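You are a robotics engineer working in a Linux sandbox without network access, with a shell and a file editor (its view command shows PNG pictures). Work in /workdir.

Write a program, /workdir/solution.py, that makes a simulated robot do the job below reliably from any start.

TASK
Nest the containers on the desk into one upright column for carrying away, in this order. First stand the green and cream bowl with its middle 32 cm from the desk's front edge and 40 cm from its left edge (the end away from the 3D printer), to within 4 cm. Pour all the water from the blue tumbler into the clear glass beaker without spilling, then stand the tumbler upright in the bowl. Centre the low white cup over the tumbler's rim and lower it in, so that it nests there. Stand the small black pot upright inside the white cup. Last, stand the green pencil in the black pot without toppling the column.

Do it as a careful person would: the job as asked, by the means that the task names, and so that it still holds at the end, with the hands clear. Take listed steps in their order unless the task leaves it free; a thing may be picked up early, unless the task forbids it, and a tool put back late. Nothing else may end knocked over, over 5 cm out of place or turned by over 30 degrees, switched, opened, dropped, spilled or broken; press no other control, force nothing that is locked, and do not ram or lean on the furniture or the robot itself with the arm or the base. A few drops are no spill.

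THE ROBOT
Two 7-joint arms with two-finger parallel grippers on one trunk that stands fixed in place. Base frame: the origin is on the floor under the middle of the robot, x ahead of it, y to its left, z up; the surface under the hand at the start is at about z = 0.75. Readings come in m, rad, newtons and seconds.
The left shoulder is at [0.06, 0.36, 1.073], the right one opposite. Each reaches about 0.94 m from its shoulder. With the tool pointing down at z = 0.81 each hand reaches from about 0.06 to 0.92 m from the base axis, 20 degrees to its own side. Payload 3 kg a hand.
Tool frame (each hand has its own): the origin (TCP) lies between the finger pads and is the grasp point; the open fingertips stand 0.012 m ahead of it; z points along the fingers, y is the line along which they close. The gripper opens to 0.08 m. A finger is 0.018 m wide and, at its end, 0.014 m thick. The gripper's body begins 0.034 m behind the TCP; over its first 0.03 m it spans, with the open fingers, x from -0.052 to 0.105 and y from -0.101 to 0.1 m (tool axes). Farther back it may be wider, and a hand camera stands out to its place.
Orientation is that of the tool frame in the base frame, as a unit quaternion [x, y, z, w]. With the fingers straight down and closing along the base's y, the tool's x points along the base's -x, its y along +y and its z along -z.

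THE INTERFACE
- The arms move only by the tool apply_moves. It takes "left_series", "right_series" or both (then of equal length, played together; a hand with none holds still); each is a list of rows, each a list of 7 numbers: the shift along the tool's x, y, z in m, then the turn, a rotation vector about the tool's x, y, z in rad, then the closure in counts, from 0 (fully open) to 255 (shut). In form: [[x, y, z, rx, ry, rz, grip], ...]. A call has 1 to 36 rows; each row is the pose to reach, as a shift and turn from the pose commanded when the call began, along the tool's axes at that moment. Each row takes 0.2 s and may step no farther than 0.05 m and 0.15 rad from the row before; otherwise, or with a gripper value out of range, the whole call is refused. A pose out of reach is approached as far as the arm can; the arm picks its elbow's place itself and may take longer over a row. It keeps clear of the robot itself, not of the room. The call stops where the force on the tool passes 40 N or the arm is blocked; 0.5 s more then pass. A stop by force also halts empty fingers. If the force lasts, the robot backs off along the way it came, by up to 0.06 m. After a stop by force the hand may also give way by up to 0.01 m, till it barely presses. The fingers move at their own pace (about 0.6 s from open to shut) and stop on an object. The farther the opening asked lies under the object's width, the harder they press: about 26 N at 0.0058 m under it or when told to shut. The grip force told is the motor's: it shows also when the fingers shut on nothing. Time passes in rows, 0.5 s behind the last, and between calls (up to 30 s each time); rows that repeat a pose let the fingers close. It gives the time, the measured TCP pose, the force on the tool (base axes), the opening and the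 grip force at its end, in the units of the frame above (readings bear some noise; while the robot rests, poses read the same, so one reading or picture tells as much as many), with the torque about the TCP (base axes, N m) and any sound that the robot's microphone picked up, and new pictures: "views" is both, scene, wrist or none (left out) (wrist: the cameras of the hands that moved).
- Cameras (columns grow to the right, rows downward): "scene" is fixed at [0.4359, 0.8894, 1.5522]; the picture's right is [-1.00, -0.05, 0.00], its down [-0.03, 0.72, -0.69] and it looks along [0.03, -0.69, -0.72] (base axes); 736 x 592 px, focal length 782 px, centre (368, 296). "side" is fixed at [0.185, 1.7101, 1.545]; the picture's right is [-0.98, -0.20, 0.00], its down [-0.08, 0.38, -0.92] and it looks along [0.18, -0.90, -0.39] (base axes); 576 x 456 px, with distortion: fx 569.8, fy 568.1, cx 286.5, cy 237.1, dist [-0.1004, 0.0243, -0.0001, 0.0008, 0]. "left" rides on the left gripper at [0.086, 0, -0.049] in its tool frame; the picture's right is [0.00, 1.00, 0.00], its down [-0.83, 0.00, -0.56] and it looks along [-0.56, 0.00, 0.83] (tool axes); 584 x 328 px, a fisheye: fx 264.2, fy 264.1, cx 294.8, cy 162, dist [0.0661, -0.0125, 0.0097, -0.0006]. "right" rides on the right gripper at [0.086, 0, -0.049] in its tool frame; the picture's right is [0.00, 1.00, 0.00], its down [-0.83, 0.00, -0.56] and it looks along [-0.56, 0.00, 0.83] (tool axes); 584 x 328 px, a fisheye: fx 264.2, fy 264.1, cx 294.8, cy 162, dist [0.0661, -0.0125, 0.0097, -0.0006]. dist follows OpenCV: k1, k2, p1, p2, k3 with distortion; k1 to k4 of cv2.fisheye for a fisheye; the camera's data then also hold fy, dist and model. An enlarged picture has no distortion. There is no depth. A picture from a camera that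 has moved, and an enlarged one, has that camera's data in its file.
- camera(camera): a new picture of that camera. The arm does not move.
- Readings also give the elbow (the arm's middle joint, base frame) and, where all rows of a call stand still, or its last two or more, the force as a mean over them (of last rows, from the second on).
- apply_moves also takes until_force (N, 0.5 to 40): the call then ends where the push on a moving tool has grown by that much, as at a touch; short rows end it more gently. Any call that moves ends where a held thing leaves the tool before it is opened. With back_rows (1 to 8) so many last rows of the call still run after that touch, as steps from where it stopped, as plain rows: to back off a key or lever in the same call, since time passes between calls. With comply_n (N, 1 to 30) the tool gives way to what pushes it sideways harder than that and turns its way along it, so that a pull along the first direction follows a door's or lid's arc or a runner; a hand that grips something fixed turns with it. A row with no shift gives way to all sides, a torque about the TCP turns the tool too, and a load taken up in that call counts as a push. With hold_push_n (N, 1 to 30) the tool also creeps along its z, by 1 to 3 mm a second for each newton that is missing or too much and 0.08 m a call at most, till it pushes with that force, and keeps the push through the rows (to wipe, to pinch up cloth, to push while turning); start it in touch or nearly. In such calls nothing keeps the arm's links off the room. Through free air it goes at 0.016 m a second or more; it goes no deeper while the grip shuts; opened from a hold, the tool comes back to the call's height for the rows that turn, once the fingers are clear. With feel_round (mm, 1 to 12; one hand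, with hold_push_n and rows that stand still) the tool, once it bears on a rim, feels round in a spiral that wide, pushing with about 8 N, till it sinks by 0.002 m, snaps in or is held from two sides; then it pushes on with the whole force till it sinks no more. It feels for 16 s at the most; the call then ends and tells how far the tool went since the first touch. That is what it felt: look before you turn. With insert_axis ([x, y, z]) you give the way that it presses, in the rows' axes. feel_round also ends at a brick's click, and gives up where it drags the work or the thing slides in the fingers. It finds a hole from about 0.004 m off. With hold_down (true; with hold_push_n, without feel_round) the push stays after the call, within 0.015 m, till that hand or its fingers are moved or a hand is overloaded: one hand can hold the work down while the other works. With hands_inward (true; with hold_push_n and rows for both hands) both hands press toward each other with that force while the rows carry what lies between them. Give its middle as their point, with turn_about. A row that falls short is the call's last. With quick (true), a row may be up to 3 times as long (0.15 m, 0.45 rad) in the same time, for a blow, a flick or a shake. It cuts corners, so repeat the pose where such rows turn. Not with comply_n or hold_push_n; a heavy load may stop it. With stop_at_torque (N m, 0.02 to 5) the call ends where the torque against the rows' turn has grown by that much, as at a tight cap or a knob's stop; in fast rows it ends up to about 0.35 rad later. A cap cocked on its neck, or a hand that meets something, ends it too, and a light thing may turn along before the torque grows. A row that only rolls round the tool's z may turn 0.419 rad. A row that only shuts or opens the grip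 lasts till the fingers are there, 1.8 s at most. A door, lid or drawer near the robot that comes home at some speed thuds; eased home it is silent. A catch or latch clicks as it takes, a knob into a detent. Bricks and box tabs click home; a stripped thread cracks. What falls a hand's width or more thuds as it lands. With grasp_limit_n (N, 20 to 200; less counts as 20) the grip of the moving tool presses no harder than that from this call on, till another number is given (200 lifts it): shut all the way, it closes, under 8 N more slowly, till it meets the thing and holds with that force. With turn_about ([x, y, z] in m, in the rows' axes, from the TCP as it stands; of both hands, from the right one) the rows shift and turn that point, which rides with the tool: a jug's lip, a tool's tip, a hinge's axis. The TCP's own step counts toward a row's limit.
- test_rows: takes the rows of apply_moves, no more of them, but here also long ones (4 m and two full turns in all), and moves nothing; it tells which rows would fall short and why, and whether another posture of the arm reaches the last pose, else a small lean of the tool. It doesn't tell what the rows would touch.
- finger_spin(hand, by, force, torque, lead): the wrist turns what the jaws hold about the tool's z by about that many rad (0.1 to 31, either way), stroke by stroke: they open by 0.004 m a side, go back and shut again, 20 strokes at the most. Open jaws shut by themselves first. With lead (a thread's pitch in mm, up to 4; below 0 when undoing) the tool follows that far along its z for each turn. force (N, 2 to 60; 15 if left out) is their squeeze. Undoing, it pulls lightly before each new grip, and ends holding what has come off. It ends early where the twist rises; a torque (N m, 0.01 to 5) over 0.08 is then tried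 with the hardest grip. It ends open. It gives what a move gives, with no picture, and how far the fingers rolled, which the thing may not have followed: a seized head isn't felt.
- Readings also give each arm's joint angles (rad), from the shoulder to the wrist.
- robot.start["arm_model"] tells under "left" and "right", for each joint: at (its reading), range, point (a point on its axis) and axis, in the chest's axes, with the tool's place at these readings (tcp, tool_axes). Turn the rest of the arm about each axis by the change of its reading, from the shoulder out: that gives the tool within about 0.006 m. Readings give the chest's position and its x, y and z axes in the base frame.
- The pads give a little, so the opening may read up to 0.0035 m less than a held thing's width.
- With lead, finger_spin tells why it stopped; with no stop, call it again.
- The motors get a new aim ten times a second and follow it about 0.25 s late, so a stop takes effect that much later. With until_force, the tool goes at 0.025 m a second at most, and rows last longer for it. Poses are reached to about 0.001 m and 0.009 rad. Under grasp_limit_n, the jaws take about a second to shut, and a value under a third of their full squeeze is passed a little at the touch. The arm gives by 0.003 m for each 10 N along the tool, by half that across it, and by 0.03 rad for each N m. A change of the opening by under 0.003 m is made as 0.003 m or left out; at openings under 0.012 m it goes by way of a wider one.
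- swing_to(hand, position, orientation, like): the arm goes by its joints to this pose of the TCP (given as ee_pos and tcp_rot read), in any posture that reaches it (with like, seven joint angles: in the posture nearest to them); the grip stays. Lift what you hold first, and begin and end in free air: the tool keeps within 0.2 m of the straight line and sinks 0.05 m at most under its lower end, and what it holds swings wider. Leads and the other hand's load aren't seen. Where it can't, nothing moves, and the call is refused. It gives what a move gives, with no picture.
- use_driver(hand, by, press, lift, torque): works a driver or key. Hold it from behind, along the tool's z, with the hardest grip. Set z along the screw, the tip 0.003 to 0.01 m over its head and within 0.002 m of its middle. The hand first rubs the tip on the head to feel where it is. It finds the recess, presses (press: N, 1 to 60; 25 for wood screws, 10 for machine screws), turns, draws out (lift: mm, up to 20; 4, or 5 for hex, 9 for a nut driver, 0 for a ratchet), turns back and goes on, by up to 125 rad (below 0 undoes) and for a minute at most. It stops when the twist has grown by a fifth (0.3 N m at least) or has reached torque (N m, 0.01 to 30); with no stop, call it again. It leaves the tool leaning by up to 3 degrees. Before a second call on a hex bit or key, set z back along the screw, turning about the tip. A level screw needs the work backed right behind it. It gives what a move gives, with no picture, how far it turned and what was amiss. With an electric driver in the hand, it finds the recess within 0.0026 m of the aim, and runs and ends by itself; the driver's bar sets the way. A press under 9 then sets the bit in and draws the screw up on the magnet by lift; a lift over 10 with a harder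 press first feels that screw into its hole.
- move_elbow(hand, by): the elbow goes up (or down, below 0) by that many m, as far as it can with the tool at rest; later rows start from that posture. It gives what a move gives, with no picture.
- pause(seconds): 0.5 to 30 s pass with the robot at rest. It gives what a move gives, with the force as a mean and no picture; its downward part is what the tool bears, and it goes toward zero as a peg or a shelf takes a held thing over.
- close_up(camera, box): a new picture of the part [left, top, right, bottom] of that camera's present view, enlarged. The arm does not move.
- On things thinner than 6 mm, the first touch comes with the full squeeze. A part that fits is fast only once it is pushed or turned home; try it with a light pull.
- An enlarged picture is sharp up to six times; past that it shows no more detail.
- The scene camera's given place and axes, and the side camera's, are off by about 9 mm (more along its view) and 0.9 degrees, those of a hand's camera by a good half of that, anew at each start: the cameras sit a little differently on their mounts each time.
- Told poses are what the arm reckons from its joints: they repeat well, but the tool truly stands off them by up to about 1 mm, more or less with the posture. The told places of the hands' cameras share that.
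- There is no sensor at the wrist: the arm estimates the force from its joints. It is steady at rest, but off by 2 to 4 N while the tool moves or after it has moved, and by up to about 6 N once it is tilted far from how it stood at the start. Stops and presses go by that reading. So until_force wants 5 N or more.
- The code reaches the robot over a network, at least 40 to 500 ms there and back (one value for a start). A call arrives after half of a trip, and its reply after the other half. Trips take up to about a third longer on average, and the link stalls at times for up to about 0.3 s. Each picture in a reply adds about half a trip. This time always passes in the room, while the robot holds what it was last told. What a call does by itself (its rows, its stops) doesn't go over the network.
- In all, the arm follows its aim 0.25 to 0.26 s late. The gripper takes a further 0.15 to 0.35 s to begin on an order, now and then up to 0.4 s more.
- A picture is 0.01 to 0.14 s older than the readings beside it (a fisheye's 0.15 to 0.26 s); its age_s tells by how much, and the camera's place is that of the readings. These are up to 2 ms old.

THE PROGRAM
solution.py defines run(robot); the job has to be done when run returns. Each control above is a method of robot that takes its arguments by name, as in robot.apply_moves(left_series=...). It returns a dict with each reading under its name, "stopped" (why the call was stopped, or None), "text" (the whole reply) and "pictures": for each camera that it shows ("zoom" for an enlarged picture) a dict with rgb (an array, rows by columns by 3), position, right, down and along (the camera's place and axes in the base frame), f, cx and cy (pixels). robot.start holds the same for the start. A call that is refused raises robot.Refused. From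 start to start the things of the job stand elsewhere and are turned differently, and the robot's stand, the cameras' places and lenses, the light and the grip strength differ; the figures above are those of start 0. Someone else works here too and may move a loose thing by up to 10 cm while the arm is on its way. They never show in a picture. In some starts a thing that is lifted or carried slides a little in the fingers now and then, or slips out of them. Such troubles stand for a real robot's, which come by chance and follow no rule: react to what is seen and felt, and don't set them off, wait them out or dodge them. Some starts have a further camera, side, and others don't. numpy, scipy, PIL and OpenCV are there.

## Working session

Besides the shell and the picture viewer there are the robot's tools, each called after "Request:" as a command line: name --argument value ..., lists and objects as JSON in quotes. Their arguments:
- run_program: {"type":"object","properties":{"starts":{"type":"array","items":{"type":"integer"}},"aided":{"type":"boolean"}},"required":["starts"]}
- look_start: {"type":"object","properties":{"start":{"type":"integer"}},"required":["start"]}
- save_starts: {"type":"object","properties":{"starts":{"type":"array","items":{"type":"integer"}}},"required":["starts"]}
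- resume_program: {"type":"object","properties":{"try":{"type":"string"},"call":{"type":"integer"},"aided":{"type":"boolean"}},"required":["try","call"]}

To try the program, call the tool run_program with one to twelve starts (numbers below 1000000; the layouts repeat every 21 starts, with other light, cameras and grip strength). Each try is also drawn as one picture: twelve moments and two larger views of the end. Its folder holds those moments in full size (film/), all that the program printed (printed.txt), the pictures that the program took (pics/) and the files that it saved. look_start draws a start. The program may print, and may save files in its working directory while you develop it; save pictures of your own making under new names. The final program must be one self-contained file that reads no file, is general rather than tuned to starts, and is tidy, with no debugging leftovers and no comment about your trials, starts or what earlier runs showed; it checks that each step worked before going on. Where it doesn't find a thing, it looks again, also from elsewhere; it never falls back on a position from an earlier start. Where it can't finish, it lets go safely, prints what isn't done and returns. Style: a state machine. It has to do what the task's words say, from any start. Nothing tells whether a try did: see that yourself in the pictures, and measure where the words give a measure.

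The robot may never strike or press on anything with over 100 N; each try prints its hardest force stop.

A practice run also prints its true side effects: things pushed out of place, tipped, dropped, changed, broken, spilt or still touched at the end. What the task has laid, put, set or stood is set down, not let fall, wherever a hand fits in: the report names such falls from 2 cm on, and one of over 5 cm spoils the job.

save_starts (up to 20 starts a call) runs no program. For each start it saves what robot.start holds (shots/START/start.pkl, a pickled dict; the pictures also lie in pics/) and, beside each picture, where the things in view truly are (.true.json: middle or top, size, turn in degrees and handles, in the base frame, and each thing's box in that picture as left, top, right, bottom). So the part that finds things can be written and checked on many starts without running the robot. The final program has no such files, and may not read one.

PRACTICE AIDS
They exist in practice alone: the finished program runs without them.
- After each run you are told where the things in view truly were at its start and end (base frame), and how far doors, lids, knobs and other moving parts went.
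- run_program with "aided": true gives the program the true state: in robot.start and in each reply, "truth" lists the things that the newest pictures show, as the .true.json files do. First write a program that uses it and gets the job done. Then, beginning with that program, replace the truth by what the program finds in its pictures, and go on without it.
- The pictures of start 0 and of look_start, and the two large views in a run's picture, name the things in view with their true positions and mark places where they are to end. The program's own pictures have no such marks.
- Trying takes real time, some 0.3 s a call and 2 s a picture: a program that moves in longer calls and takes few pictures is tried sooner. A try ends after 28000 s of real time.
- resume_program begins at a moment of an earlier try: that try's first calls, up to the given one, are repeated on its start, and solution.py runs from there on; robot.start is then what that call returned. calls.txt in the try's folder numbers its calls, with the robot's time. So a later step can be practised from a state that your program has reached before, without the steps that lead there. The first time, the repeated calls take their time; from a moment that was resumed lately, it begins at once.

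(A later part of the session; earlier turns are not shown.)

```bash
cd /workdir && sed -n 384,452p src/a_base.py; cat src/b2_eyes.py
```

```text
        self.tool_axes = np.array(model["tool_axes"]).T
        self.rest = np.array([0.24, 0.62 * self.outward, 1.17, 0.5 * self.outward, 0, 0])
        self.gate = np.array([0.33, 0.12 + 0.24 * self.outward, 1.17, 0, 0, 0])
        self.yaw = 0.0
        self.closure = 0
        self.held = None
        self.taken_at = None

    def read(self, name):
        return np.array(self.link.readings[f"{self.side}_{name}"], float)

    @property
    def pose(self):
        return pose_from(self.read("ee_pos"), Rotation.from_quat(self.read("tcp_rot")).as_matrix(), self.yaw)

    @property
    def width(self):
        return float(self.read("width"))

    @property
    def parked(self):
        return np.linalg.norm(self.pose[:3] - self.rest[:3]) < 0.02

    def forward(self, joints):
        """The tool's place and axes, and every joint's point and axis, for many postures."""
        rotation, offset = np.broadcast_to(np.eye(3), (len(joints), 3, 3)), 0.0
        points, axes = [], []
        for point, axis, angle in zip(self.points, self.axes, (joints - self.zero).T):
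            points.append(rotation @ point + offset)
            axes.append(rotation @ axis)
            rotation = rotation @ turn(axis, angle)
            offset = points[-1] - rotation @ point
        return rotation @ self.tcp + offset, rotation @ self.tool_axes, np.stack(points, 1), np.stack(axes, 1)

    def step_toward(self, joints, position, axes, elbow_pull=0.0):
        """One damped least-squares step that keeps off the joint limits, as the robot's own do."""
        tcp, tool, points, joint_axes = self.forward(joints)
        twist = np.cross(tool, axes, axis=1).sum(2) / 2
        error = np.concatenate([position - tcp, 0.3 * twist], 1)
        jacobian = np.swapaxes(np.concatenate([np.cross(joint_axes, tcp[:, None] - points), 0.3 * joint_axes], 2), 1, 2)
        wish = 0.5 * (np.clip(joints, self.low + 0.25, self.high - 0.25) - joints)
        wish[:, 2] -= elbow_pull * joints[:, 2]
        rest = error - (jacobian @ wish[..., None])[..., 0]
        square = jacobian @ np.swapaxes(jacobian, 1, 2) + 2e-4 * np.eye(6)
        change = wish + (np.swapaxes(jacobian, 1, 2) @ np.linalg.solve(square, rest[..., None]))[..., 0]
        change /= np.maximum(1, np.abs(change).max(1, keepdims=True) / 0.5)
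        return np.clip(joints + change, self.low, self.high), np.linalg.norm(error, axis=1)

    def trace(self, paths, joints, elbow_pull=0.0):
        """Follow many paths from the given joints.  Gives the joints and the room that is left
        at each pose: the least angle to a joint limit or a stretched elbow, 0 if out of reach."""
        joints = np.broadcast_to(joints, (len(paths), 7))
        postures, slack = [], []
        for poses, axes in zip(np.swapaxes(paths, 0, 1), np.swapaxes(frame(paths), 0, 1)):
            for _ in range(3):
                joints, miss = self.step_toward(joints, poses[:, :3], axes, elbow_pull)
            room = np.minimum(np.minimum(joints - self.low, self.high - joints).min(1), joints[:, 3] - 0.6)
            postures.append(joints)
            slack.append(np.where(miss < 0.006, np.maximum(room, 0), 0))
        return np.stack(postures, 1), np.stack(slack, 1)

    def trace_afresh(self, paths):
        """As `trace`, with each path reached from an easy posture."""
        tcp, tool, _, _ = self.forward(self.EASY_POSTURE[None])
        lead = np.linspace(np.broadcast_to(pose_from(tcp[0], tool[0], 0.0), paths[:, 0].shape), paths[:, 0], 8, axis=1)
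        postures, slack = self.trace(np.concatenate([lead[:, 1:], paths], 1), self.EASY_POSTURE, 0.01)
        return postures[:, 7:], slack[:, 7:]

    def links(self, joints):


def merit(views, thing, tolerance=0.0015, count=60):
    """How well the pictures bear a thing out, from 0 to 1.  Little of it in view counts for little."""
    found, judged = sum(view.support(thing, tolerance, count) for view in views)
    return found / np.maximum(judged, 0.3)


def evidence(views, thing, tolerance=0.0015, count=60):
    """By how much the edges that are there outweigh those that are missing."""
    found, judged = sum(view.support(thing, tolerance, count) for view in views)
    return found - 0.5 * judged


def in_view(views, thing):
    """How many whole outlines of a thing the pictures could show."""
    return sum(view.support(thing, 0.0015, 60)[1] for view in views)


def refit(views, thing, freedom, tolerance=0.004):
    return fit(views, [thing], freedom, [1.5 * tolerance, tolerance, 0.002, 0.001])[0]


def best_of(views, candidates, tolerance, freedom):
    """The candidate that suits the pictures best, once the likeliest few have been fitted."""
    scores = evidence(views, candidates, tolerance, 24)
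    finds = []
    for _ in range(4):
        index = np.argmax(scores)
        guess = Thing(candidates.shape, candidates.foot[index], candidates.axis[index])
        finds.append(refit(views, guess, freedom, tolerance))
        scores[candidates.distance_to(guess) < 3 * tolerance] = -np.inf
    return max(finds, key=lambda thing: evidence(views, thing))


def standing_at(shape, feet):
    return Thing(shape, feet, np.broadcast_to(UP, feet.shape))


def tone_map(views, tone, points):
    """The tone at points in the room, as the views agree on it; the median where none tells."""
    agreed = np.ma.median(np.ma.masked_invalid([view.sample(tone, view.project(points)) for view in views]), axis=0)
    return agreed.filled(np.nan_to_num(np.ma.median(agreed)))


def is_bare(views, feet, radius):
    """Whether nothing flat and light lies within the radius of each point."""
    around = radius * np.multiply.outer([0, 0.6, 1.2], heading(np.linspace(0, 2 * np.pi, 12))).reshape(-1, 3)
    tone = tone_map(views, GLASS, feet[:, None] + around)
    return tone.max(1) < np.median(tone) + 6


def patch(thing, radii, heights):
    """Points on rings around an upright thing's axis."""
    radius, height, angle = pose_grid(radii, heights, np.linspace(0, 2 * np.pi, 24, endpoint=False))
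    return thing.foot + np.outer(height, UP) + radius[:, None] * heading(angle)


def contrast(views, tone, points, share, ground):
    """By how much the given share of the points exceeds the ground in a tone; not a number if unseen."""
    contrasts = []
    for view in views:
        own, other = (view.sample(tone, view.project(where)) for where in (points, ground))
        if np.isfinite(own).mean() > 0.5 and np.isfinite(other).mean() > 0.15:
            contrasts.append(np.nanquantile(own, 1 - share) - np.nanmedian(other))
    return np.median(contrasts) if contrasts else np.nan


def shows_in(views, thing, bowl):
    """Whether a container's sign is seen at its place in the column."""
    radii, heights, tone, share, least = SIGNS[thing.shape]
    return contrast(views, tone, patch(thing, radii, heights), share, patch(bowl, [0.05, 0.06, 0.07], [BOWL.height])) > least


def right_way_up(views, pot):
    """A vertical pot, turned so that its top is the end where the dark mouth is."""
    standing = pot if pot.upright else pot.reversed()
    darkness = contrast(views, BLACK, patch(standing, *SIGNS[POT][:2]), 0.3, patch(standing, [0.05, 0.065, 0.08], [0]))
    return standing.reversed() if darkness < MOUTH_DARKNESS else standing


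def water_level(view, tumbler):
    """How high the water stands over the tumbler's foot, or None if no water is seen."""
    views, heights = [view.without()], np.arange(0.015, 0.075, 0.0015)[:, None]
    disc = best_of(views, Thing(WATER, tumbler.foot + heights * tumbler.axis, tumbler.axis + 0 * heights), 0.002, FLOATING)
    return dot(disc.foot - tumbler.foot, tumbler.axis) if merit(views, disc) > 0.57 else None


class Eyes:
    """Keeps the room up to date from the pictures of the hand cameras."""

    def __init__(self, link, room):
        self.link, self.room = link, room
        self.mounts = {"left": np.zeros(6), "right": np.zeros(6)}
        self.overview = []
        self.level = None

    def look(self, arm):
        picture = self.link.call("camera", camera=arm.side)["pictures"][arm.side]
        return View(picture, self.mounts[arm.side], arm.pose, arm.width, arm.held)

    def screened(self, views, shape, over_bowl=False):
        """The views without the things that could hide a thing, or be taken for it."""
        others = [thing for other, thing in self.room.things.items()
                  if other is not shape and not (over_bowl and other in self.room.stacked)]
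        tower = Thing(TOWER, self.room.on_desk(*TOWER_SPOT), UP)
        return [view.without([*others, tower, *view.held]) for view in views]

    # ---- the whole desk

    def calibrate(self, views):
        """Correct the cameras' mounts on the finger pads and on the three things that show best."""
        feet = np.column_stack(pose_grid(np.arange(0.25, 1.0, 0.01), np.arange(-0.45, 0.56, 0.01), DESK_Z))
        marks = []
        for shape in (BOWL, TUMBLER, CUP):
            found, judged = sum(view.without(marks).support(standing_at(shape, feet), 0.012, 20) for view in views)
            marks.append(Thing(shape, feet[np.argmax(found / (judged + 0.5))], UP))
        for mount in self.mounts.values():
            mount[:] = 0
        marks = fit(views, marks, 4 * STANDING, [0.02, 0.014, 0.01, 0.007, 0.005, 0.003, 0.002, 0.001], [*self.mounts.values()])
        marks = [mark for mark in marks if merit([view.without() for view in views], mark) > CLEAR]
        if len(marks) < 2:
            raise Setback("too little is seen to calibrate the cameras")
        self.room.things = {mark.shape: mark for mark in marks}

    def find_desk(self, views):
        """Find the front and left edges: going outward, the first straight lines where the dark top ends."""
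        views = [view.without() for view in views]

        def first_edge(angles, outward, offsets, span):
            normals = heading(angles + outward)[:, None, None]
            points = DESK_Z * UP + offsets[:, None, None] * normals + span[:, None] * np.cross(UP, normals)
            drops = np.ma.masked_invalid([view.edges(BLACK, points, normals, 0, 0)[0][..., 0] for view in views])
            clarity = np.median(np.tanh(drops / 2).mean(0).filled(0), -1)
            clarity[:, 10:] -= np.maximum.accumulate(np.maximum(clarity.max(0), 0))[:-10]
            row, column = np.unravel_index(np.argmax(clarity), clarity.shape)
            if clarity[row, column] < 0.2:
                raise Setback("the desk's edges are not found")
            return angles[row], offsets[column] + DESK_CHAMFER

        angle, front = first_edge(np.radians(np.arange(-8, 8.1, 0.5)), np.pi,
                                  np.arange(-0.55, -0.22, 0.002), np.linspace(-0.35, 0.25, 30))
        _, left = first_edge(np.array([angle]), np.pi / 2, np.arange(0.25, 0.65, 0.002), front - np.linspace(0.03, 0.5, 30))
        self.room.desk_axes = turn(UP, angle)
        self.room.corner = self.room.desk_axes @ [-front, left, DESK_Z]

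    def survey(self, views):
        """Find everything afresh.  What is not found is left out of the room."""
        room, last_seen = self.room, dict(self.room.last_seen)
        if room.corner is None:
            self.calibrate(views)
            self.find_desk(views)
        for shape in [shape for shape in room.things if shape not in room.stacked[1:]]:
            if not self.confirm(views, shape):
                del room.things[shape]
        if BOWL not in room.things:
            room.things = {shape: thing for shape, thing in room.things.items() if shape not in room.stacked}
            room.stacked = []
            self.seek(views, BOWL)
        if BOWL in room.things:
            self.check_column(views)
        for shape in (TUMBLER, CUP, BOTTLE, PENCIL, POT, BEAKER):
            if shape not in room.things:
                self.seek(views, shape)
                if shape in CONTAINERS and shape in last_seen:
                    self.seek_fallen(views, shape, last_seen[shape])
        if POT in room.things and POT not in room.stacked and room.things[POT].vertical:
            room.note(right_way_up(self.screened(views, POT), room.things[POT]))
        self.overview = [view.without(room.things.values()) for view in views]

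    # ---- things on the desk

    def free_grid(self, shape, spacing, near, radius):
        """A grid over the desk, and which of its points are free for a thing: all, or those near a point."""
        grid = self.room.on_desk(*np.meshgrid(np.arange(0.01, DESK_SIZE[0], spacing), -np.arange(0.01, DESK_SIZE[1], spacing)))
        free = self.room.gap(as_spheres(grid), [shape]) > shape.foot_radius - 0.012
        return grid, free if near is None else free & (np.linalg.norm((grid - near)[..., :2], axis=-1) < radius)

    def search_standing(self, views, shape, near, radius, upside_down=False):
        grid, free = self.free_grid(shape, 0.006, near, radius)
        candidates = standing_at(shape, grid[free])
        return best_of(views, candidates.reversed() if upside_down else candidates, 0.005, STANDING)

    def search_lying(self, views, shape, near, radius):
        """Try all headings at the points where the thing's tone stands out, or where its edges are dense."""
        spacing = 0.004
        grid, free = self.free_grid(shape, spacing, near, radius)
        middles = grid + shape.radius_at(shape.height / 2) * UP
        if shape is POT:
            free[free] = is_bare(views, grid[free], shape.height / 2)
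            edges = [np.tanh(np.hypot(*np.gradient(view.sample(BLACK, view.project(middles))))) for view in views]
            relief = ndimage.uniform_filter(np.ma.masked_invalid(edges).mean(0).filled(0), int(2.5 * shape.rim_radius / spacing))
        else:
            relief = ndimage.white_tophat(tone_map(views, shape.tone, middles), int(3 * shape.rim_radius / spacing) + 3)
        index, yaw = pose_grid(np.argsort(relief[free])[-300:], np.linspace(0, np.pi if shape is PENCIL else 2 * np.pi, 30))
        axes = unit(heading(yaw) + (shape.rim_radius - shape.foot_radius) / shape.height * UP)
        return best_of(views, Thing(shape, middles[free][index] - shape.height / 2 * axes, axes), 0.004, LYING)

    def search_perched(self, views, shape):
        """Try the ways in which a thing can lie on the bowl's rim and against the tumbler."""
        bearing, out, height, tilt = pose_grid(np.radians(np.arange(0, 360, 7.5)), np.arange(0.04, 0.076, 0.007),
                                               np.arange(0.06, 0.105, 0.007), np.radians(np.arange(-30, 91, 15)))
        middles = self.room.things[BOWL].foot + out[:, None] * heading(bearing) + np.outer(height, UP)
        axes = leaning(tilt, bearing)
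        return best_of(views, Thing(shape, middles - shape.height / 2 * axes, axes), 0.005, PERCHED)

    def seek(self, views, shape, near=None, least=LIKELY):
        """Look for a thing, anywhere or near a point, and note it in the room.  Tells whether it is found."""
        views = self.screened(views, shape)
        found = (self.search_lying if shape is PENCIL else self.search_standing)(views, shape, near, MOVED_RADIUS)
        if merit(views, found) > least:
            self.room.note(found)
        return self.room.things.get(shape) is found

    def seek_fallen(self, views, shape, near):
        """Note a container as fallen if the pictures bear that out better than that it stands."""
        room = self.room
        on_desk = self.screened(views, shape)
        lying = self.search_lying(on_desk, shape, near, FALLEN_RADIUS)
        if shape is POT and dot(lying.axis, lying.middle - room.on_desk(*BOWL_SPOT)) < 0:
            lying = lying.reversed()  # both ends look alike; what glances off the bowl tips away from it
        finds = [(on_desk, lying), (on_desk, self.search_standing(on_desk, shape, near, FALLEN_RADIUS, upside_down=True))]
        if TUMBLER in room.stacked:
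            over_bowl = self.screened(views, shape, over_bowl=True)
            finds.append((over_bowl, self.search_perched(over_bowl, shape)))
        best = max(finds, key=lambda find: evidence(*find))
        if evidence(*best) > max(FALLEN_EVIDENCE, evidence(on_desk, room.things[shape]) if shape in room.things else 0):
            room.note(best[1])

    def confirm(self, views, shape):
        """Whether a thing is where the room has it, as far as the views tell.  Corrects its place."""
        known = self.room.things[shape]
        over_bowl = self.room.over_bowl(known)
        screened = self.screened(views, shape, over_bowl)
        if in_view(screened, known) < 0.3:
            return True
        fitted = refit(screened, known, PERCHED if over_bowl and shape is not BOWL else STANDING if known.vertical else LYING)
        score = merit(screened, fitted)
        if score > LIKELY:
            self.room.note(fitted)
        if score > CLEAR:
            return True
        fallen = shape in CONTAINERS and not known.upright
        return not fallen and self.seek(views, shape, known.middle, max(score + 0.15, LIKELY)) or score > DOUBTFUL

    def refresh(self, view, focus=None):
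        """Find the thing in focus anew, and follow any other loose thing that has plainly been moved."""
        if focus and not self.confirm([view], focus):
            raise Setback(f"the {focus.name} is not where it was")
        if focus is TUMBLER:
            self.level = water_level(view, self.room.things[TUMBLER])
        for shape, thing in list(self.room.things.items()):
            if shape is not focus and shape not in self.room.stacked:
                screened = self.screened([view], shape)
                if in_view(screened, thing) > 0.8 and merit(screened, thing, 0.004) < DOUBTFUL:
                    self.seek([view], shape, thing.middle, 0.8)

    # ---- things in the column and in the hand

    def seek_in_column(self, views, shape, known=None):
        """Whether the next thing rests in the column.  If so, it is noted in the room."""
        seat = self.room.seat(shape)
        views = self.screened(views, shape, over_bowl=True)
        found = known or Thing(shape, seat, UP)
        if shape is PENCIL:
            lean, yaw, back = pose_grid(np.radians(np.arange(0, 33, 4)), np.radians(np.arange(0, 360, 8)), [0.0, 0.006, 0.012])
            found = best_of(views, Thing(PENCIL_OVER_POT, seat - back[:, None] * heading(yaw), leaning(lean, yaw)), 0.003, LEANING)
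        elif shape is TUMBLER and not known:
            across = np.linspace(-0.015, 0.015, 11)
            found = best_of(views, standing_at(shape, seat + np.column_stack(pose_grid(across, across, 0))), 0.003, STANDING)
        if not (merit(views, found) > LIKELY if shape is PENCIL else shows_in(views, found, self.room.things[BOWL])):
            return False
        self.room.note(replace(found, shape=shape))
        self.room.stacked.append(shape)
        return True

    def check_column(self, views):
        """Note how much of the column stands.  What is missed there is left out of the room."""
        room = self.room
        known = {shape: room.things.pop(shape) for shape in room.stacked[1:]}
        room.stacked = [BOWL]
        for shape in COLUMN[1:]:
            if shape in room.things or not self.seek_in_column(views, shape, known.get(shape)):
                break
        if room.stacked == [BOWL] and not room.bowl_is_placed():
            room.stacked = []

    def slide(self, view):
        """How far a held container has slid down in the fingers, where the picture tells."""
        held = view.held[0]
        if held.shape not in CONTAINERS or not held.upright:
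            return 0.0
        if held.shape is TUMBLER:
            level = water_level(view, held)
            return self.level - level if self.level and level else 0.0
        slides = np.arange(0, 0.02, 0.001)
        shifts = -np.outer(slides, UP)
        scores = evidence([view.without()], Thing(held.shape, held.foot + shifts, held.axis + 0 * shifts))
        return slides[np.argmax(scores - 5 * slides)]
```

```bash
cd /workdir && cat src/c_plan.py
```

```text
# --------------------------------------------------------------------------------------------
# Planning

YAWS = np.radians(np.arange(-255, 256, 15.0))
CARRY_HEIGHT = 0.02
HOVER = 0.10
POUR_TILTS = np.radians(np.linspace(0, 104, 19))
DRY_POSES = 7
SWERVES = np.radians([0, -30, 30, -45, 45])
PALM_CLEARANCE = 0.0297
AHEAD_OF_PADS = 0.005
MOST_OFF_AXIS = np.radians(78)
TURN_COST = 0.25
LAYING_COST = 8.0


def poses_at(positions, yaw, pitch, roll=0.0):
    return np.column_stack([positions, *np.broadcast_arrays(yaw, pitch, roll)])


def tip_depth(pitch):
    """How far the lowest corner of the fingers lies under the tool's origin."""
    return FINGER_TIP * np.cos(pitch) + FINGER_HALF_WIDTH * np.abs(np.sin(pitch))


def grips(thing):
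    """The tool poses from which a thing can be taken, and the opening to come with."""
    shape = thing.shape
    opening = min(2 * shape.rim_radius + 0.026, FULL_OPENING)
    if shape is PENCIL:
        return np.concatenate([righting_grips(lying, [0.035, 0.05]) for lying in (thing, thing.reversed())]), opening
    if not thing.vertical:
        return np.concatenate([righting_grips(thing, [0.3 * shape.height]), lengthwise_grips(thing)]), FULL_OPENING
    if shape is BOWL:
        yaw, side = pose_grid(YAWS, [-1, 1])
        wall = thing.top + (shape.rim_radius - 0.004) * heading(yaw + side * np.pi / 2) - 0.015 * UP
        return poses_at(wall, yaw, 0.0, side * np.radians(12)), 0.04
    if shape is TUMBLER and thing.upright:
        yaw, pitch = pose_grid(YAWS, np.radians([-30, -42, -55]))
        ahead = np.interp(-pitch, np.radians([30, 42, 55]), [0.003, 0.004, 0.006])
        depth = (PALM_CLEARANCE + ahead + shape.rim_radius * np.sin(pitch)) / np.cos(pitch)
        poses = poses_at(thing.top - np.outer(depth, UP), yaw, pitch)
        return shifted(poses, -ahead[:, None] * frame(poses)[..., 2]), opening
    yaw, pitch = pose_grid(YAWS, np.radians(np.arange(-40, 41, 10) if thing.upright else [-40, -30, 30, 40]))
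    upper_end, depth = thing.top if thing.upright else thing.foot, 0.0135 - tip_depth(pitch)
    return poses_at(upper_end - np.outer(depth, UP) - 0.004 * np.sin(pitch)[:, None] * heading(yaw), yaw, pitch), opening


def bearing_of(thing):
    return np.arctan2(thing.axis[1], thing.axis[0])


def righting_grips(thing, depths):
    """Grips across a lying thing that lean toward its top, so that the hand can stand it up.
    They hold it the given depths from the top, or less if the palm would touch its rim."""
    half_turns, lean, depth = pose_grid(np.arange(-2, 3), np.radians([15, 25, 35, 45]), depths)
    off_axis = np.abs(np.arccos(thing.axis[2]) - lean)
    depth = np.minimum(depth, (PALM_CLEARANCE + AHEAD_OF_PADS - thing.shape.rim_radius * np.sin(off_axis)) / np.abs(np.cos(off_axis)))
    pads = thing.top - np.outer(depth, thing.axis) + AHEAD_OF_PADS * leaning(lean, bearing_of(thing) + 0 * lean)
    pads[:, 2] = np.maximum(pads[:, 2], DESK_Z + 0.0007 + tip_depth(lean))
    poses = poses_at(pads, bearing_of(thing) + np.pi * half_turns, np.where(half_turns % 2, lean, -lean))
    return poses[(np.abs(poses[:, 3]) <= YAWS[-1]) & (off_axis < MOST_OFF_AXIS)]


def lengthwise_grips(thing):
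    """Grips on the two ends of a lying thing, for taking it out of a tight place."""
    half_turns, pitch = pose_grid(np.arange(-2, 2) + 0.5, np.radians([-30, -15, 0, 15, 30]))
    yaw = bearing_of(thing) + np.pi * half_turns
    poses = poses_at(thing.middle + (thing.shape.foot_radius - 0.002) * leaning(-pitch, yaw), yaw, pitch)
    return poses[(np.abs(yaw) <= YAWS[-1]) & (thing.shape is not TUMBLER) & (abs(thing.axis[2]) < 0.2)]


def as_held(thing, pose):
    """The thing in tool axes.  Of a pencil, the end toward the hand counts as the top."""
    held = thing.in_tool(pose)
    return held.reversed() if thing.shape is PENCIL and held.axis[2] > 0 else held


def can_stand(held):
    """Whether the hand is on the side of a held thing's top."""
    return held.axis[2] < -0.15


def standing_poses(held, foot, yaws):
    """The tool poses at which a held thing stands upright on a point, or else lies on it."""
    up = held.axis if can_stand(held) else unit(held.axis[2] * held.axis - [0, 0, 1])
    underside = held.foot if can_stand(held) else held.middle - held.shape.rim_radius * up
    poses = poses_at(np.zeros((len(yaws), 3)), yaws, *tilt_of(up))
    return shifted(poses, foot - frame(poses) @ underside)


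def pouring_paths(held, beaker, yaws, swerve):
    """For each yaw, the poses that tip the held tumbler with its lip over the beaker.
    The water leaves on the camera's side, `swerve` off the middle between the fingers."""
    stages = np.radians([0, 30, 45, 60, 90])
    short_of_middle = np.interp(POUR_TILTS, stages, [0.054, 0.021, 0.014, 0.012, 0.012])
    over_rim = np.interp(POUR_TILTS, stages, [CARRY_HEIGHT + 0.003, 0.040, 0.034, 0.027, 0.021])
    over_rim += 0.008 * np.sin(swerve) ** 2 * np.sin(POUR_TILTS)
    toward = heading(np.pi + swerve)
    upright = frame([0, 0, 0, 0, *tilt_of(held.axis)])
    lip = held.top + TUMBLER.rim_radius * toward @ upright
    path = np.array([pose_from(over * UP - short * toward - axes @ lip, axes, 0.0) for short, over, axes
                     in zip(short_of_middle, over_rim, turn(np.cross(UP, toward), POUR_TILTS) @ upright)])
    positions = beaker.top + path[:, :3] @ np.swapaxes(turn(UP, yaws), 1, 2)
    return np.concatenate([positions, path[:, 3:] + np.multiply.outer(yaws, [1, 0, 0])[:, None]], 2)


def strain(gap, slack):
    """The cost of passing obstacles by `gap` metres and joint limits by `slack` radians."""
    cost = 0.02 / np.clip(gap, 1e-3, 0.05) + 0.3 / np.clip(slack, 1e-3, 0.8)
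    return np.where((gap > 0.003) & (slack > 0.06), cost, np.inf)


class Planner:
    """Chooses grips, placings and ways that keep the arm in reach and clear of the room."""

    def __init__(self, room):
        self.room = room

    def path_costs(self, arm, paths, gap):
        """The cost of each path, given the gap that the hand has along it."""
        costs = np.full(len(paths), np.inf)
        clear = gap > 0.003
        if clear.any():
            postures, slack = arm.trace_afresh(paths[clear])
            link_gap = self.room.gap(arm.links(postures)).min(1)
            costs[clear] = strain(np.minimum(gap[clear], 0.4 * link_gap), slack.min(1))
        return costs

    def grip_costs(self, arm, thing):
        poses, opening = grips(thing)
        paths = raised(poses[:, None], np.array([0, 0.03, 0.06, HOVER]))
        gap = self.room.gap(carried(paths, np.concatenate([HAND, fingers(opening)])), [thing.shape])
        gap = np.minimum(gap, height_over_desk(carried(paths, HAND))).min(1)
        return poses, self.path_costs(arm, paths, gap) + (poses[:, 4] ** 2 * 1.5 if thing.upright else 0)

    def standing_costs(self, arm, held, foot):
        """For each yaw, the cost of lowering the held thing onto `foot` and leaving it."""
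        paths = raised(standing_poses(held, foot, YAWS)[:, None], np.array([0, 0.04, 0.085]))
        skip = [held.shape]
        tips = fingers(min(2 * held.shape.rim_radius + 0.02, FULL_OPENING))
        gap = np.minimum(self.room.gap(carried(paths, HAND), skip),
                         self.room.gap(carried(paths, tips), skip + self.room.stacked))
        gap = np.minimum(gap, height_over_desk(carried(paths, HAND))).min(1)
        return self.path_costs(arm, paths, gap) + (0 if can_stand(held) else LAYING_COST)

    def pours(self, arm, held):
        """All paths for pouring, swerve by swerve and yaw by yaw, and their costs."""
        paths = np.concatenate([pouring_paths(held, self.room.things[BEAKER], YAWS, swerve) for swerve in SWERVES])
        hand = carried(paths[:, ::2], np.concatenate([HAND, fingers(2 * TUMBLER.rim_radius)]))
        tumbler = carried(paths[:, ::2], held.spheres())
        gap = np.minimum(self.room.gap(hand, [TUMBLER]), self.room.gap(tumbler, [TUMBLER, BEAKER])).min(1)
        over_desk = self.room.within_desk(tumbler[:, 0, 0, :3], TUMBLER.foot_radius)
        costs = self.path_costs(arm, paths[:, ::2], gap) + np.where(over_desk, 0, 1.5)
        return paths, costs + np.repeat(SWERVES ** 2, len(YAWS))

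    def pouring_costs(self, arm, held):
        """For each yaw, the cost of the best way to pour."""
        return self.pours(arm, held)[1].reshape(len(SWERVES), -1).min(0)

    def best_grip(self, arms, thing, stages):
        """The arm and pose for taking a thing, such that all later stages can be done too.
        A stage is a function of the arm and the held thing that gives a cost for each yaw."""
        best, choice = np.inf, None
        turning = TURN_COST * np.abs(YAWS[:, None] - YAWS)
        for arm in arms:
            poses, costs = self.grip_costs(arm, thing)
            outlook = {}
            for index in np.argsort(costs):
                pose = poses[index]
                cost = costs[index] + 0.4 * TURN_COST * abs(pose[3] - arm.pose[3])
                if cost + 0.75 * len(stages) >= best:
                    continue
                held = as_held(thing, pose)
                key = (*np.round(held.foot, 2), *np.round(held.axis, 1))
                if key not in outlook:
                    outlook[key] = np.zeros(len(YAWS))
                    for stage in reversed(stages):
                        outlook[key] = stage(arm, held) + (outlook[key] + turning).min(1)
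                cost += (outlook[key] + TURN_COST * np.abs(YAWS - pose[3])).min()
                if cost < best:
                    best, choice = cost, (arm, pose)
        if choice is None:
            raise Setback(f"no arm has a clear grip on the {thing.shape.name}")
        return choice

    @staticmethod
    def ranked(arm, goals, costs, purpose):
        """The indices of the goals that can be used, the easiest first."""
        total = costs + TURN_COST * np.abs(goals[:, 3] - arm.pose[3])
        order = np.argsort(total)[:np.isfinite(total).sum()]
        if not len(order):
            raise Setback(f"the {arm.side} arm has no clear way to {purpose}")
        return order

    @staticmethod
    def tracks(start, goal):
        """Level tracks from start to goal: the straight one and others that bow to the side."""
        part = np.linspace(0, 1, 41)
        line = np.linspace(start, goal, len(part))
        along = unit((goal - start) * [1, 1, 0, 0, 0, 0] + [1e-6, 0, 0, 0, 0, 0])[:3]
        bows = [np.zeros_like(part)]
        for peak in (0.15, 0.5, 0.85):
            bump = np.interp(part, [0, max(peak - 0.15, 0.12), min(peak + 0.15, 0.88), 1], [0, 1, 1, 0])
            bows += [width * side * bump for width in (0.03, 0.06, 0.10, 0.16) for side in (-1, 1)]
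        return shifted(line, np.multiply.outer(bows, np.cross(UP, along)))

    def way(self, arm, goal):
        """Waypoints to a goal, or None.  A held thing stays low and goes round what it can."""
        start, held = arm.pose, arm.held
        spheres = np.concatenate([HAND, fingers(max(arm.width, FULL_OPENING * (1 - arm.closure / SHUT)))]
                                 + ([held.spheres()] if held else []))
        skip = [held.shape] if held else []
        paths = self.tracks(start, goal)
        steps = np.diff(paths, axis=1)
        strides = np.linalg.norm(steps[..., :2], axis=2) + 0.08 * np.linalg.norm(steps[..., 3:], axis=2)
        gone = np.pad(np.cumsum(strides, 1), ((0, 0), (1, 0)))
        left = gone[:, -1:] - gone
        widest = 0.02 if held else 0.04
        first, last = np.clip(self.room.gap(carried(np.array([start, goal]), spheres), skip) - 0.001, 0.002, widest)
        margin = np.minimum(np.minimum(first + 0.2 * gone, last + 0.2 * left), widest)

        body = carried(paths, spheres)
        lowest = paths[..., 2] - height_over_desk(body) + CARRY_HEIGHT if held else paths[..., 2]
        need = np.maximum(lowest, paths[..., 2] + self.room.lift_needed(body, margin, skip))
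        need[:, 0], need[:, -1] = np.maximum(need[:, 0], start[2]), np.maximum(need[:, -1], goal[2])
        need = ndimage.maximum_filter1d(need, 3, axis=1)
        paths[..., 2] = (need[:, None, :] - 1.5 * np.abs(gone[:, :, None] - gone[:, None, :])).max(2)

        climb = paths[..., 2] - lowest
        costs = gone[:, -1] + np.abs(np.diff(paths[..., 2])).sum(1)
        if held:
            off_desk = ~self.room.within_desk(paths[..., :3] + frame(paths) @ held.middle, 0.02)
            costs += ((20 * climb + 10 * off_desk)[:, 1:] * strides).sum(1)
        paths = np.concatenate([np.linspace(np.broadcast_to(start, paths[:, 0].shape), paths[:, 0], 3, axis=1)[:, 1:],
                                paths[:, 1:], np.broadcast_to(goal, paths[:, :1].shape)], 1)
        postures, slack = arm.trace(paths, arm.read("joint angles"))
        gap, link_gap = self.room.gap(carried(paths, spheres), skip), self.room.gap(arm.links(postures))
        usable = ((gap[:, 2:-1] > 0.001).all(1) & (slack[:, 2:] > 0.02).all(1)
                  & (link_gap.min(1) > np.minimum(link_gap[:, 0] - 0.003, 0.01)))
        return paths[np.argmin(np.where(usable, costs, np.inf))] if usable.any() else None
```

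```bash
cd /workdir && cat src/d_job.py
```

```text
# --------------------------------------------------------------------------------------------
# The job

class State(Enum):
    SURVEY = auto()
    MAKE_ROOM = auto()
    PLACE_BOWL = auto()
    POUR = auto()
    STAND_TUMBLER = auto()
    NEST_CUP = auto()
    STAND_POT = auto()
    STAND_PENCIL = auto()
    INSPECT = auto()
    STAND_UP = auto()
    RECOVER = auto()
    DONE = auto()
    GIVE_UP = auto()


STACKING = {TUMBLER: State.STAND_TUMBLER, CUP: State.NEST_CUP, POT: State.STAND_POT, PENCIL: State.STAND_PENCIL}
MOST_STEPS = 45
MOST_REGRIPS = 2
TOUCH = 7.0
EARLY_TOUCH = 0.025
HIGH = 1.04

# Views of the desk for the left hand, which the right hand mirrors, and shifts for looking from elsewhere.
SURVEY_POSES = np.array([(0.47, 0.22, 1.11, 0, -20, 0), (0.56, 0.24, 1.10, 0, 0, 0),
                         (0.56, 0.22, 1.10, -90, -20, 0), (0.52, 0.18, 1.10, -175, -14, 0)]) * [1, 1, 1, *np.radians([1, 1, 1])]
SURVEY_MIRROR = 0.17
SURVEY_SHIFTS = np.array([(0, 0, 0), (0.04, -0.04, 0), (-0.04, -0.03, 0.01)])


class Job:
    """The state machine.  Each state's method gives the next state or raises a Setback."""

    def __init__(self, robot):
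        self.link = Link(robot)
        self.arms = [Arm(self.link, "left"), Arm(self.link, "right")]
        self.room = Room()
        self.eyes = Eyes(self.link, self.room)
        self.planner = Planner(self.room)
        self.poured = False
        self.spilt = False
        self.surveys = 0
        self.regrips = Counter()

    def run(self):
        steps = {
            State.SURVEY: self.survey,
            State.MAKE_ROOM: self.make_room,
            State.PLACE_BOWL: self.place_bowl,
            State.POUR: self.pour,
            State.STAND_TUMBLER: lambda: self.stack(TUMBLER),
            State.NEST_CUP: lambda: self.stack(CUP),
            State.STAND_POT: lambda: self.stack(POT),
            State.STAND_PENCIL: lambda: self.stack(PENCIL),
            State.INSPECT: self.inspect,
            State.STAND_UP: self.stand_up,
            State.RECOVER: self.recover,
        }
        state = State.SURVEY
        for _ in range(MOST_STEPS):
            print(state.name)
            if state not in steps:
                break
            try:
                state = steps[state]()
            except Setback as setback:
                print(f"  setback: {setback}")
                state = State.RECOVER
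        for arm in self.arms:
            with suppress(Setback):
                self.let_go(arm)
                self.park(arm)
        self.report()

    def next_state(self):
        """The first step of the job that is not done yet, if its things have been found."""
        if self.fallen():
            return State.STAND_UP
        if BOWL not in self.room.stacked:
            state, needs = State.PLACE_BOWL, [BOWL]
        elif not self.poured:
            state, needs = State.POUR, [TUMBLER, BEAKER]
        elif len(self.room.stacked) < len(COLUMN):
            shape = COLUMN[len(self.room.stacked)]
            state, needs = STACKING[shape], [shape]
        else:
            return State.INSPECT
        at_hand = [*self.room.things, *[arm.held.shape for arm in self.arms if arm.held]]
        return state if all(shape in at_hand for shape in needs) else State.GIVE_UP

    def fallen(self):
        return [shape for shape in CONTAINERS if shape in self.room.things and not self.room.things[shape].upright]

    def report(self):
        undone = [] if self.room.corner is not None and self.room.bowl_is_placed() else ["the bowl is not at its place"]
        undone += ["the water is spilt"] if self.spilt else [] if self.poured else ["the water is not poured"]
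        undone += [f"the {shape.name} is not in the column" for shape in STACKING if shape not in self.room.stacked]
        print(f"Not done: {'; '.join(undone)}." if undone else "The column stands.")

    # ---- states

    def survey(self):
        """Look over the desk with both hands, and again from elsewhere while something is missing."""
        for _ in SURVEY_SHIFTS:
            poses = shifted(SURVEY_POSES, SURVEY_SHIFTS[self.surveys % len(SURVEY_SHIFTS)])
            self.surveys += 1
            views = []
            for arm in self.arms:
                self.clear_for(arm)
                self.rise(arm)
                arm.aim_opening(FULL_OPENING)
                for pose in poses if arm.side == "left" else poses * [1, -1, 1, -1, 1, 1] + [0, SURVEY_MIRROR, 0, 0, 0, 0]:
                    arm.go(pose, FREE)
                    views.append(self.eyes.look(arm))
            self.eyes.survey(views)
            if all(shape in self.room.things for shape in (*COLUMN, BEAKER)):
                break
        return self.next_state()

    def make_room(self):
        """Set aside a thing that stands on the bowl's place."""
        self.set_aside(self.in_the_way(self.bowl_place())[0])
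        return State.PLACE_BOWL

    def place_bowl(self):
        foot = self.bowl_place()
        if self.in_the_way(foot):
            return State.MAKE_ROOM
        arm = self.take(BOWL, lambda arm, held: self.planner.standing_costs(arm, held, foot))
        self.put_on_desk(arm, self.bowl_place)
        if not self.room.bowl_is_placed():
            raise Setback("the bowl is not at its place")
        self.room.stacked = [BOWL]
        return self.next_state()

    def pour(self):
        arm = self.take(TUMBLER, self.planner.pouring_costs,
                        lambda arm, held: self.planner.standing_costs(arm, held, self.room.seat(TUMBLER)))
        for _ in range(4):
            beaker = self.room.things[BEAKER]
            paths, costs = self.planner.pours(arm, arm.held)
            order = self.planner.ranked(arm, paths[:, 0], costs, "pour")
            swerve, yaw = divmod(order[self.travel(arm, paths[order, 0], BRIMFUL)], len(YAWS))
            self.eyes.refresh(self.check_grip(arm), BEAKER)
            if self.room.things[BEAKER].distance_to(beaker) < 0.006:
                break
        else:
            raise Setback("the beaker does not stay where it was seen")
        self.tip(arm, pouring_paths(arm.held, self.room.things[BEAKER], YAWS, SWERVES[swerve])[yaw])
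        self.check_width(arm, arm.held)
        if water_level(self.eyes.look(arm), arm.held.in_base(arm.pose)):
            raise Setback("there is water left in the tumbler")
        self.poured = True
        return self.next_state()

    def stack(self, shape):
        """Put the next thing into the column."""
        def seat():
            if shape is TUMBLER and not self.room.bowl_is_placed():
                raise Setback("the bowl is no longer at its place")
            return self.room.seat(shape)

        arm = self.take(shape, lambda arm, held: self.planner.standing_costs(arm, held, seat()))
        self.put(arm, seat, over=self.room.stacked)
        view = self.eyes.look(arm)
        self.eyes.refresh(view, BOWL)
        if not self.eyes.seek_in_column([view], shape):
            raise Setback(f"the {shape.name} is not seen in the column")
        return self.next_state()

    def inspect(self):
        """Look at the finished column from above."""
        arm = max(self.arms, key=lambda arm: arm.pose[0])
        yaws = np.radians([0, 45, -45, 90, -90])
        self.travel(arm, poses_at(self.room.things[BOWL].foot + 0.25 * UP - 0.09 * heading(yaws), yaws, 0.0), FREE)
        view = self.eyes.look(arm)
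        self.eyes.refresh(view, BOWL)
        self.eyes.check_column([view])
        if len(self.room.stacked) < len(COLUMN):
            raise Setback("the column is not seen whole")
        return State.DONE

    def stand_up(self):
        """Bring a fallen container to a free place.  Where one grip can't right it, it is laid on its side first."""
        shape = self.fallen()[0]
        self.spilt |= shape is TUMBLER and not self.poured
        self.set_aside(shape)
        return State.SURVEY

    def recover(self):
        for arm in self.arms:
            self.let_go(arm)
        return State.SURVEY

    # ---- places

    def bowl_place(self):
        """The place asked for, or up to 15 mm beside it where that leaves more room."""
        x, y = pose_grid(*[np.linspace(-0.015, 0.015, 7)] * 2)
        feet = self.room.on_desk(BOWL_SPOT[0] + x, BOWL_SPOT[1] + y)
        room = np.minimum(self.room.gap(as_spheres(feet), [BOWL]) - BOWL.rim_radius, 0.025)
        off = np.hypot(x, y)
        if room[off <= 0.015].max() < 0.014:
            return self.room.on_desk(*BOWL_SPOT)
        return feet[np.argmax(np.where(off <= 0.015, room - 0.3 * off, -1))]

    def in_the_way(self, foot):
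        """The things of the column that a bowl standing at `foot` would come too near."""
        bowl = np.array([[*foot, BOWL.rim_radius]])
        return [shape for shape in COLUMN[1:]
                if self.room.gap(bowl, [other for other in self.room.things if other is not shape]) < 0.013]

    def room_at(self, feet, shape):
        """The gap that a thing would have around it at each place; none where the desk is not bare."""
        usable = self.room.within_desk(feet, shape.rim_radius + 0.005) & is_bare(self.eyes.overview, feet, shape.rim_radius + 0.005)
        return np.where(usable, self.room.gap(as_spheres(feet), [shape]) - shape.rim_radius, 0.0)

    def free_place(self, shape):
        """A spot on the desk, near the thing and well clear of all else and of the bowl's place."""
        feet = self.room.on_desk(*pose_grid(np.arange(0.09, 0.40, 0.015), np.arange(-0.62, -0.1, 0.015)))
        from_bowl = np.linalg.norm(feet - self.room.on_desk(*BOWL_SPOT), axis=1) - BOWL.rim_radius - shape.rim_radius
        room = np.minimum(self.room_at(feet, shape), from_bowl)
        if room.max() < 0.025:
            raise Setback(f"there is no free place for the {shape.name}")
        worth = np.minimum(room, 0.06 if self.room.things[shape].upright else 0.11) - 0.15 * np.linalg.norm(feet - self.room.things[shape].foot, axis=1)
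        return feet[np.argmax(np.where(room >= 0.025, worth, -1))]

    # ---- moving an arm

    def travel(self, arm, goals, pace):
        """Go to the first of the goals that has a clear way, and give its index."""
        for index, goal in enumerate(np.array(goals, float)[:8]):
            way = self.planner.way(arm, goal)
            if way is not None:
                arm.go(way, pace)
                return index
        raise Setback(f"the {arm.side} arm has no clear way")

    def rise(self, arm):
        """Bring a hand to the free air over the desk."""
        if arm.parked:
            arm.go(arm.gate, FREE)
        elif arm.pose[2] < HIGH:
            self.travel(arm, [[0.42, 0.09 + 0.19 * arm.outward, 1.08, 0, 0, 0], raised(arm.pose, 1.08 - arm.pose[2])], FREE)

    def park(self, arm):
        if not arm.parked:
            self.rise(arm)
            arm.go(np.array([arm.gate, arm.rest]), FREE)

    def clear_for(self, arm):
        for other in self.arms:
            if other is not arm:
                self.park(other)

    # ---- taking

    def approach(self, shape, stages):
        """Bring an open hand to just over a thing, looking on the way.  Gives the arm and the grip."""
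        for _ in range(5):
            planned = dict(self.room.things)
            arm, pose = self.planner.best_grip(self.arms, planned[shape], stages)
            self.clear_for(arm)
            arm.aim_opening(grips(planned[shape])[1])
            self.travel(arm, [raised(pose, HOVER)], FREE)
            for height in (0.038, None):
                self.eyes.refresh(self.eyes.look(arm), shape)
                if any(self.room.things[other].distance_to(thing) > 0.012 for other, thing in planned.items()):
                    arm.go(raised(arm.pose, pose[2] + HOVER - arm.pose[2]), CARRY)
                    break
                poses = grips(self.room.things[shape])[0]
                pose = poses[np.argmin(np.linalg.norm(poses - pose, axis=1))]
                if height is None:
                    return arm, pose
                arm.go(raised(pose, height), CARRY)
        raise Setback(f"the {shape.name} does not stay where it was seen")

    def take(self, shape, *stages):
        """Grip a thing and lift it just off the desk, unless it is held already.  Gives the arm."""
        for arm in self.arms:
            if arm.held:
                return arm
        arm, pose = self.approach(shape, stages)
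        planned = self.room.things[shape]
        arm.go(raised(pose, 0.033), CREEP)
        if arm.glide(pose, CREEP, until_force=TOUCH + 2) and arm.pose[2] > pose[2] + 0.002:
            raise Setback(f"the fingers met something on the way down to the {shape.name}")
        self.eyes.refresh(self.eyes.look(arm), shape)
        if self.room.things[shape].distance_to(planned) > 0.007:
            raise Setback(f"the {shape.name} is no longer between the fingers")
        arm.set_opening(0)
        self.check_width(arm, self.room.things[shape].in_tool(arm.pose))
        arm.held, arm.taken_at = as_held(self.room.things.pop(shape), arm.pose), arm.pose
        if shape is not BOWL:
            arm.held = arm.held.moved(-arm.held.middle * [0, 1, 0])
        arm.go(raised(arm.pose, CARRY_HEIGHT), CREEP)
        self.check_grip(arm)
        return arm

    @staticmethod
    def holds(arm, held):
        """Whether the fingers stand as far apart as the thing between them is wide."""
        width = held.shape.height if abs(held.axis[1]) > 0.7 else 2 * held.shape.rim_radius
        least, most = (EMPTY_GRIP, 0.012) if held.shape is BOWL else (0.8 * width - 0.002, 1.1 * width + 0.005)
        return least < arm.width < most

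    def check_width(self, arm, held):
        if not self.holds(arm, held):
            raise Setback(f"the {held.shape.name} is not between the fingers")

    def check_grip(self, arm):
        """See that the held thing still sits well in the fingers.  Gives the picture."""
        shape = arm.held.shape
        self.check_width(arm, arm.held)
        view = self.eyes.look(arm)
        slide = self.eyes.slide(view)
        if slide > 0.0065:
            arm.held = arm.held.in_base(arm.pose).moved(-slide * UP).in_tool(arm.pose)
            self.regrips[shape] += 1
            if self.regrips[shape] <= MOST_REGRIPS:
                raise Setback(f"the {shape.name} slid in the fingers")
        return view

    # ---- pouring and putting

    def tip(self, arm, path):
        """Tip the tumbler along the path, let it drain, and right it the same way."""
        beaker = self.room.things[BEAKER]
        try:
            arm.go(path[:DRY_POSES], POURING)
            self.eyes.refresh(self.eyes.look(arm), BEAKER)
            if self.room.things[BEAKER].distance_to(beaker) > 0.012:
                raise Setback("the beaker is no longer under the tumbler's lip")
            arm.go(path[DRY_POSES:], POURING)
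            self.link.call("pause", seconds=2.5)
        finally:
            self.link.call("pause", seconds=1.0)
            if self.holds(arm, arm.held):
                arm.go(path[np.argmin(np.linalg.norm(path - arm.pose, axis=1))::-1], BRIMFUL)

    def put(self, arm, foot, over=()):
        """Stand the held thing with its foot at the point that the function `foot` gives,
        coming down from above the things `over`.  Gives the thing as it is left."""
        shape = arm.held.shape
        pace = BRIMFUL if shape is TUMBLER and not self.poured else CARRY
        clear = max([self.room.things[other].top[2] - foot()[2] for other in over], default=0.0)
        for _ in range(4):
            planned = foot()
            goals = raised(standing_poses(arm.held, planned, YAWS), clear + CARRY_HEIGHT)
            order = self.planner.ranked(arm, goals, self.planner.standing_costs(arm, arm.held, planned), f"stand the {shape.name}")
            yaw = YAWS[order[self.travel(arm, goals[order], pace)]]
            self.check_width(arm, arm.held)
            self.eyes.refresh(self.eyes.look(arm), BOWL if over else None)
            if np.linalg.norm(foot() - planned) < 0.008:
                break
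        else:
            raise Setback(f"the place for the {shape.name} does not stay where it was seen")
        seated = standing_poses(arm.held, foot(), np.array([yaw]))[0]
        arm.go(raised(seated, clear + 0.014), CREEP)
        lowest = raised(seated, -0.004)
        if TUMBLER in over:
            lowest[2] = max(lowest[2], self.room.things[TUMBLER].top[2] + 0.001 + tip_depth(seated[4]))
        arm.glide(lowest, CREEP, until_force=TOUCH)
        if arm.width > EMPTY_GRIP and arm.pose[2] > max(lowest[2], seated[2]) + EARLY_TOUCH:
            arm.go(raised(seated, clear + CARRY_HEIGHT), CREEP)
            raise Setback(f"the {shape.name} met something on the way down")
        self.check_width(arm, arm.held)
        left = arm.held.in_base(seated)
        self.release(arm)
        return left

    def put_on_desk(self, arm, foot):
        left = self.put(arm, foot)
        self.room.note(left)
        self.eyes.refresh(self.eyes.look(arm), left.shape)

    def set_aside(self, shape):
        foot = self.free_place(shape)
        arm = self.take(shape, lambda arm, held: self.planner.standing_costs(arm, held, foot))
        self.put_on_desk(arm, lambda: foot)

    def part_with(self, arm):
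        """Note that the hand's thing is no longer held, and where it left.  Gives its shape."""
        shape, arm.held = arm.held.shape, None
        self.room.last_seen[shape] = arm.pose[:3]
        return shape

    def release(self, arm):
        """Open the fingers and draw the hand back."""
        shape = self.part_with(arm)
        arm.set_opening(0.04 if shape is BOWL else arm.width + 0.018)
        pose = arm.pose
        if shape is PENCIL:
            pose = shifted(pose, -0.05 * frame(pose)[:, 2])
            arm.go(np.array([pose, raised(pose, 0.03)]), CREEP)
        else:
            arm.go(raised(pose, 0.03), CREEP)
            arm.go(raised(pose, 0.085), CARRY)

    def set_down(self, arm):
        """Set the held thing down where it is if the desk is free there, or else where it was taken."""
        def lowered(pose):
            return raised(pose, -height_over_desk(carried(pose, arm.held.spheres())))

        thing = arm.held.in_base(lowered(arm.pose))
        if not (thing.upright and thing.shape is not PENCIL and self.room_at(thing.foot[None], thing.shape)[0] > 0.005):
            way = self.planner.way(arm, raised(lowered(arm.taken_at), CARRY_HEIGHT))
            if way is not None:
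                arm.go(way, BRIMFUL)
        arm.glide(raised(lowered(arm.pose), -0.004), CREEP, until_force=TOUCH)
        self.release(arm)

    def let_go(self, arm):
        """Set down whatever the hand still holds, open it and lift it clear."""
        if arm.pose[2] > HIGH and not arm.held:
            return
        self.link.call("pause", seconds=1.0)
        if arm.held and arm.width > EMPTY_GRIP:
            self.set_down(arm)
            return
        if arm.held:
            self.part_with(arm)
        if arm.closure == SHUT and arm.width > EMPTY_GRIP:
            arm.set_opening(arm.width + 0.018)
        arm.go(raised(arm.pose, 0.06), CARRY)


def run(robot):
    Job(robot).run()
```

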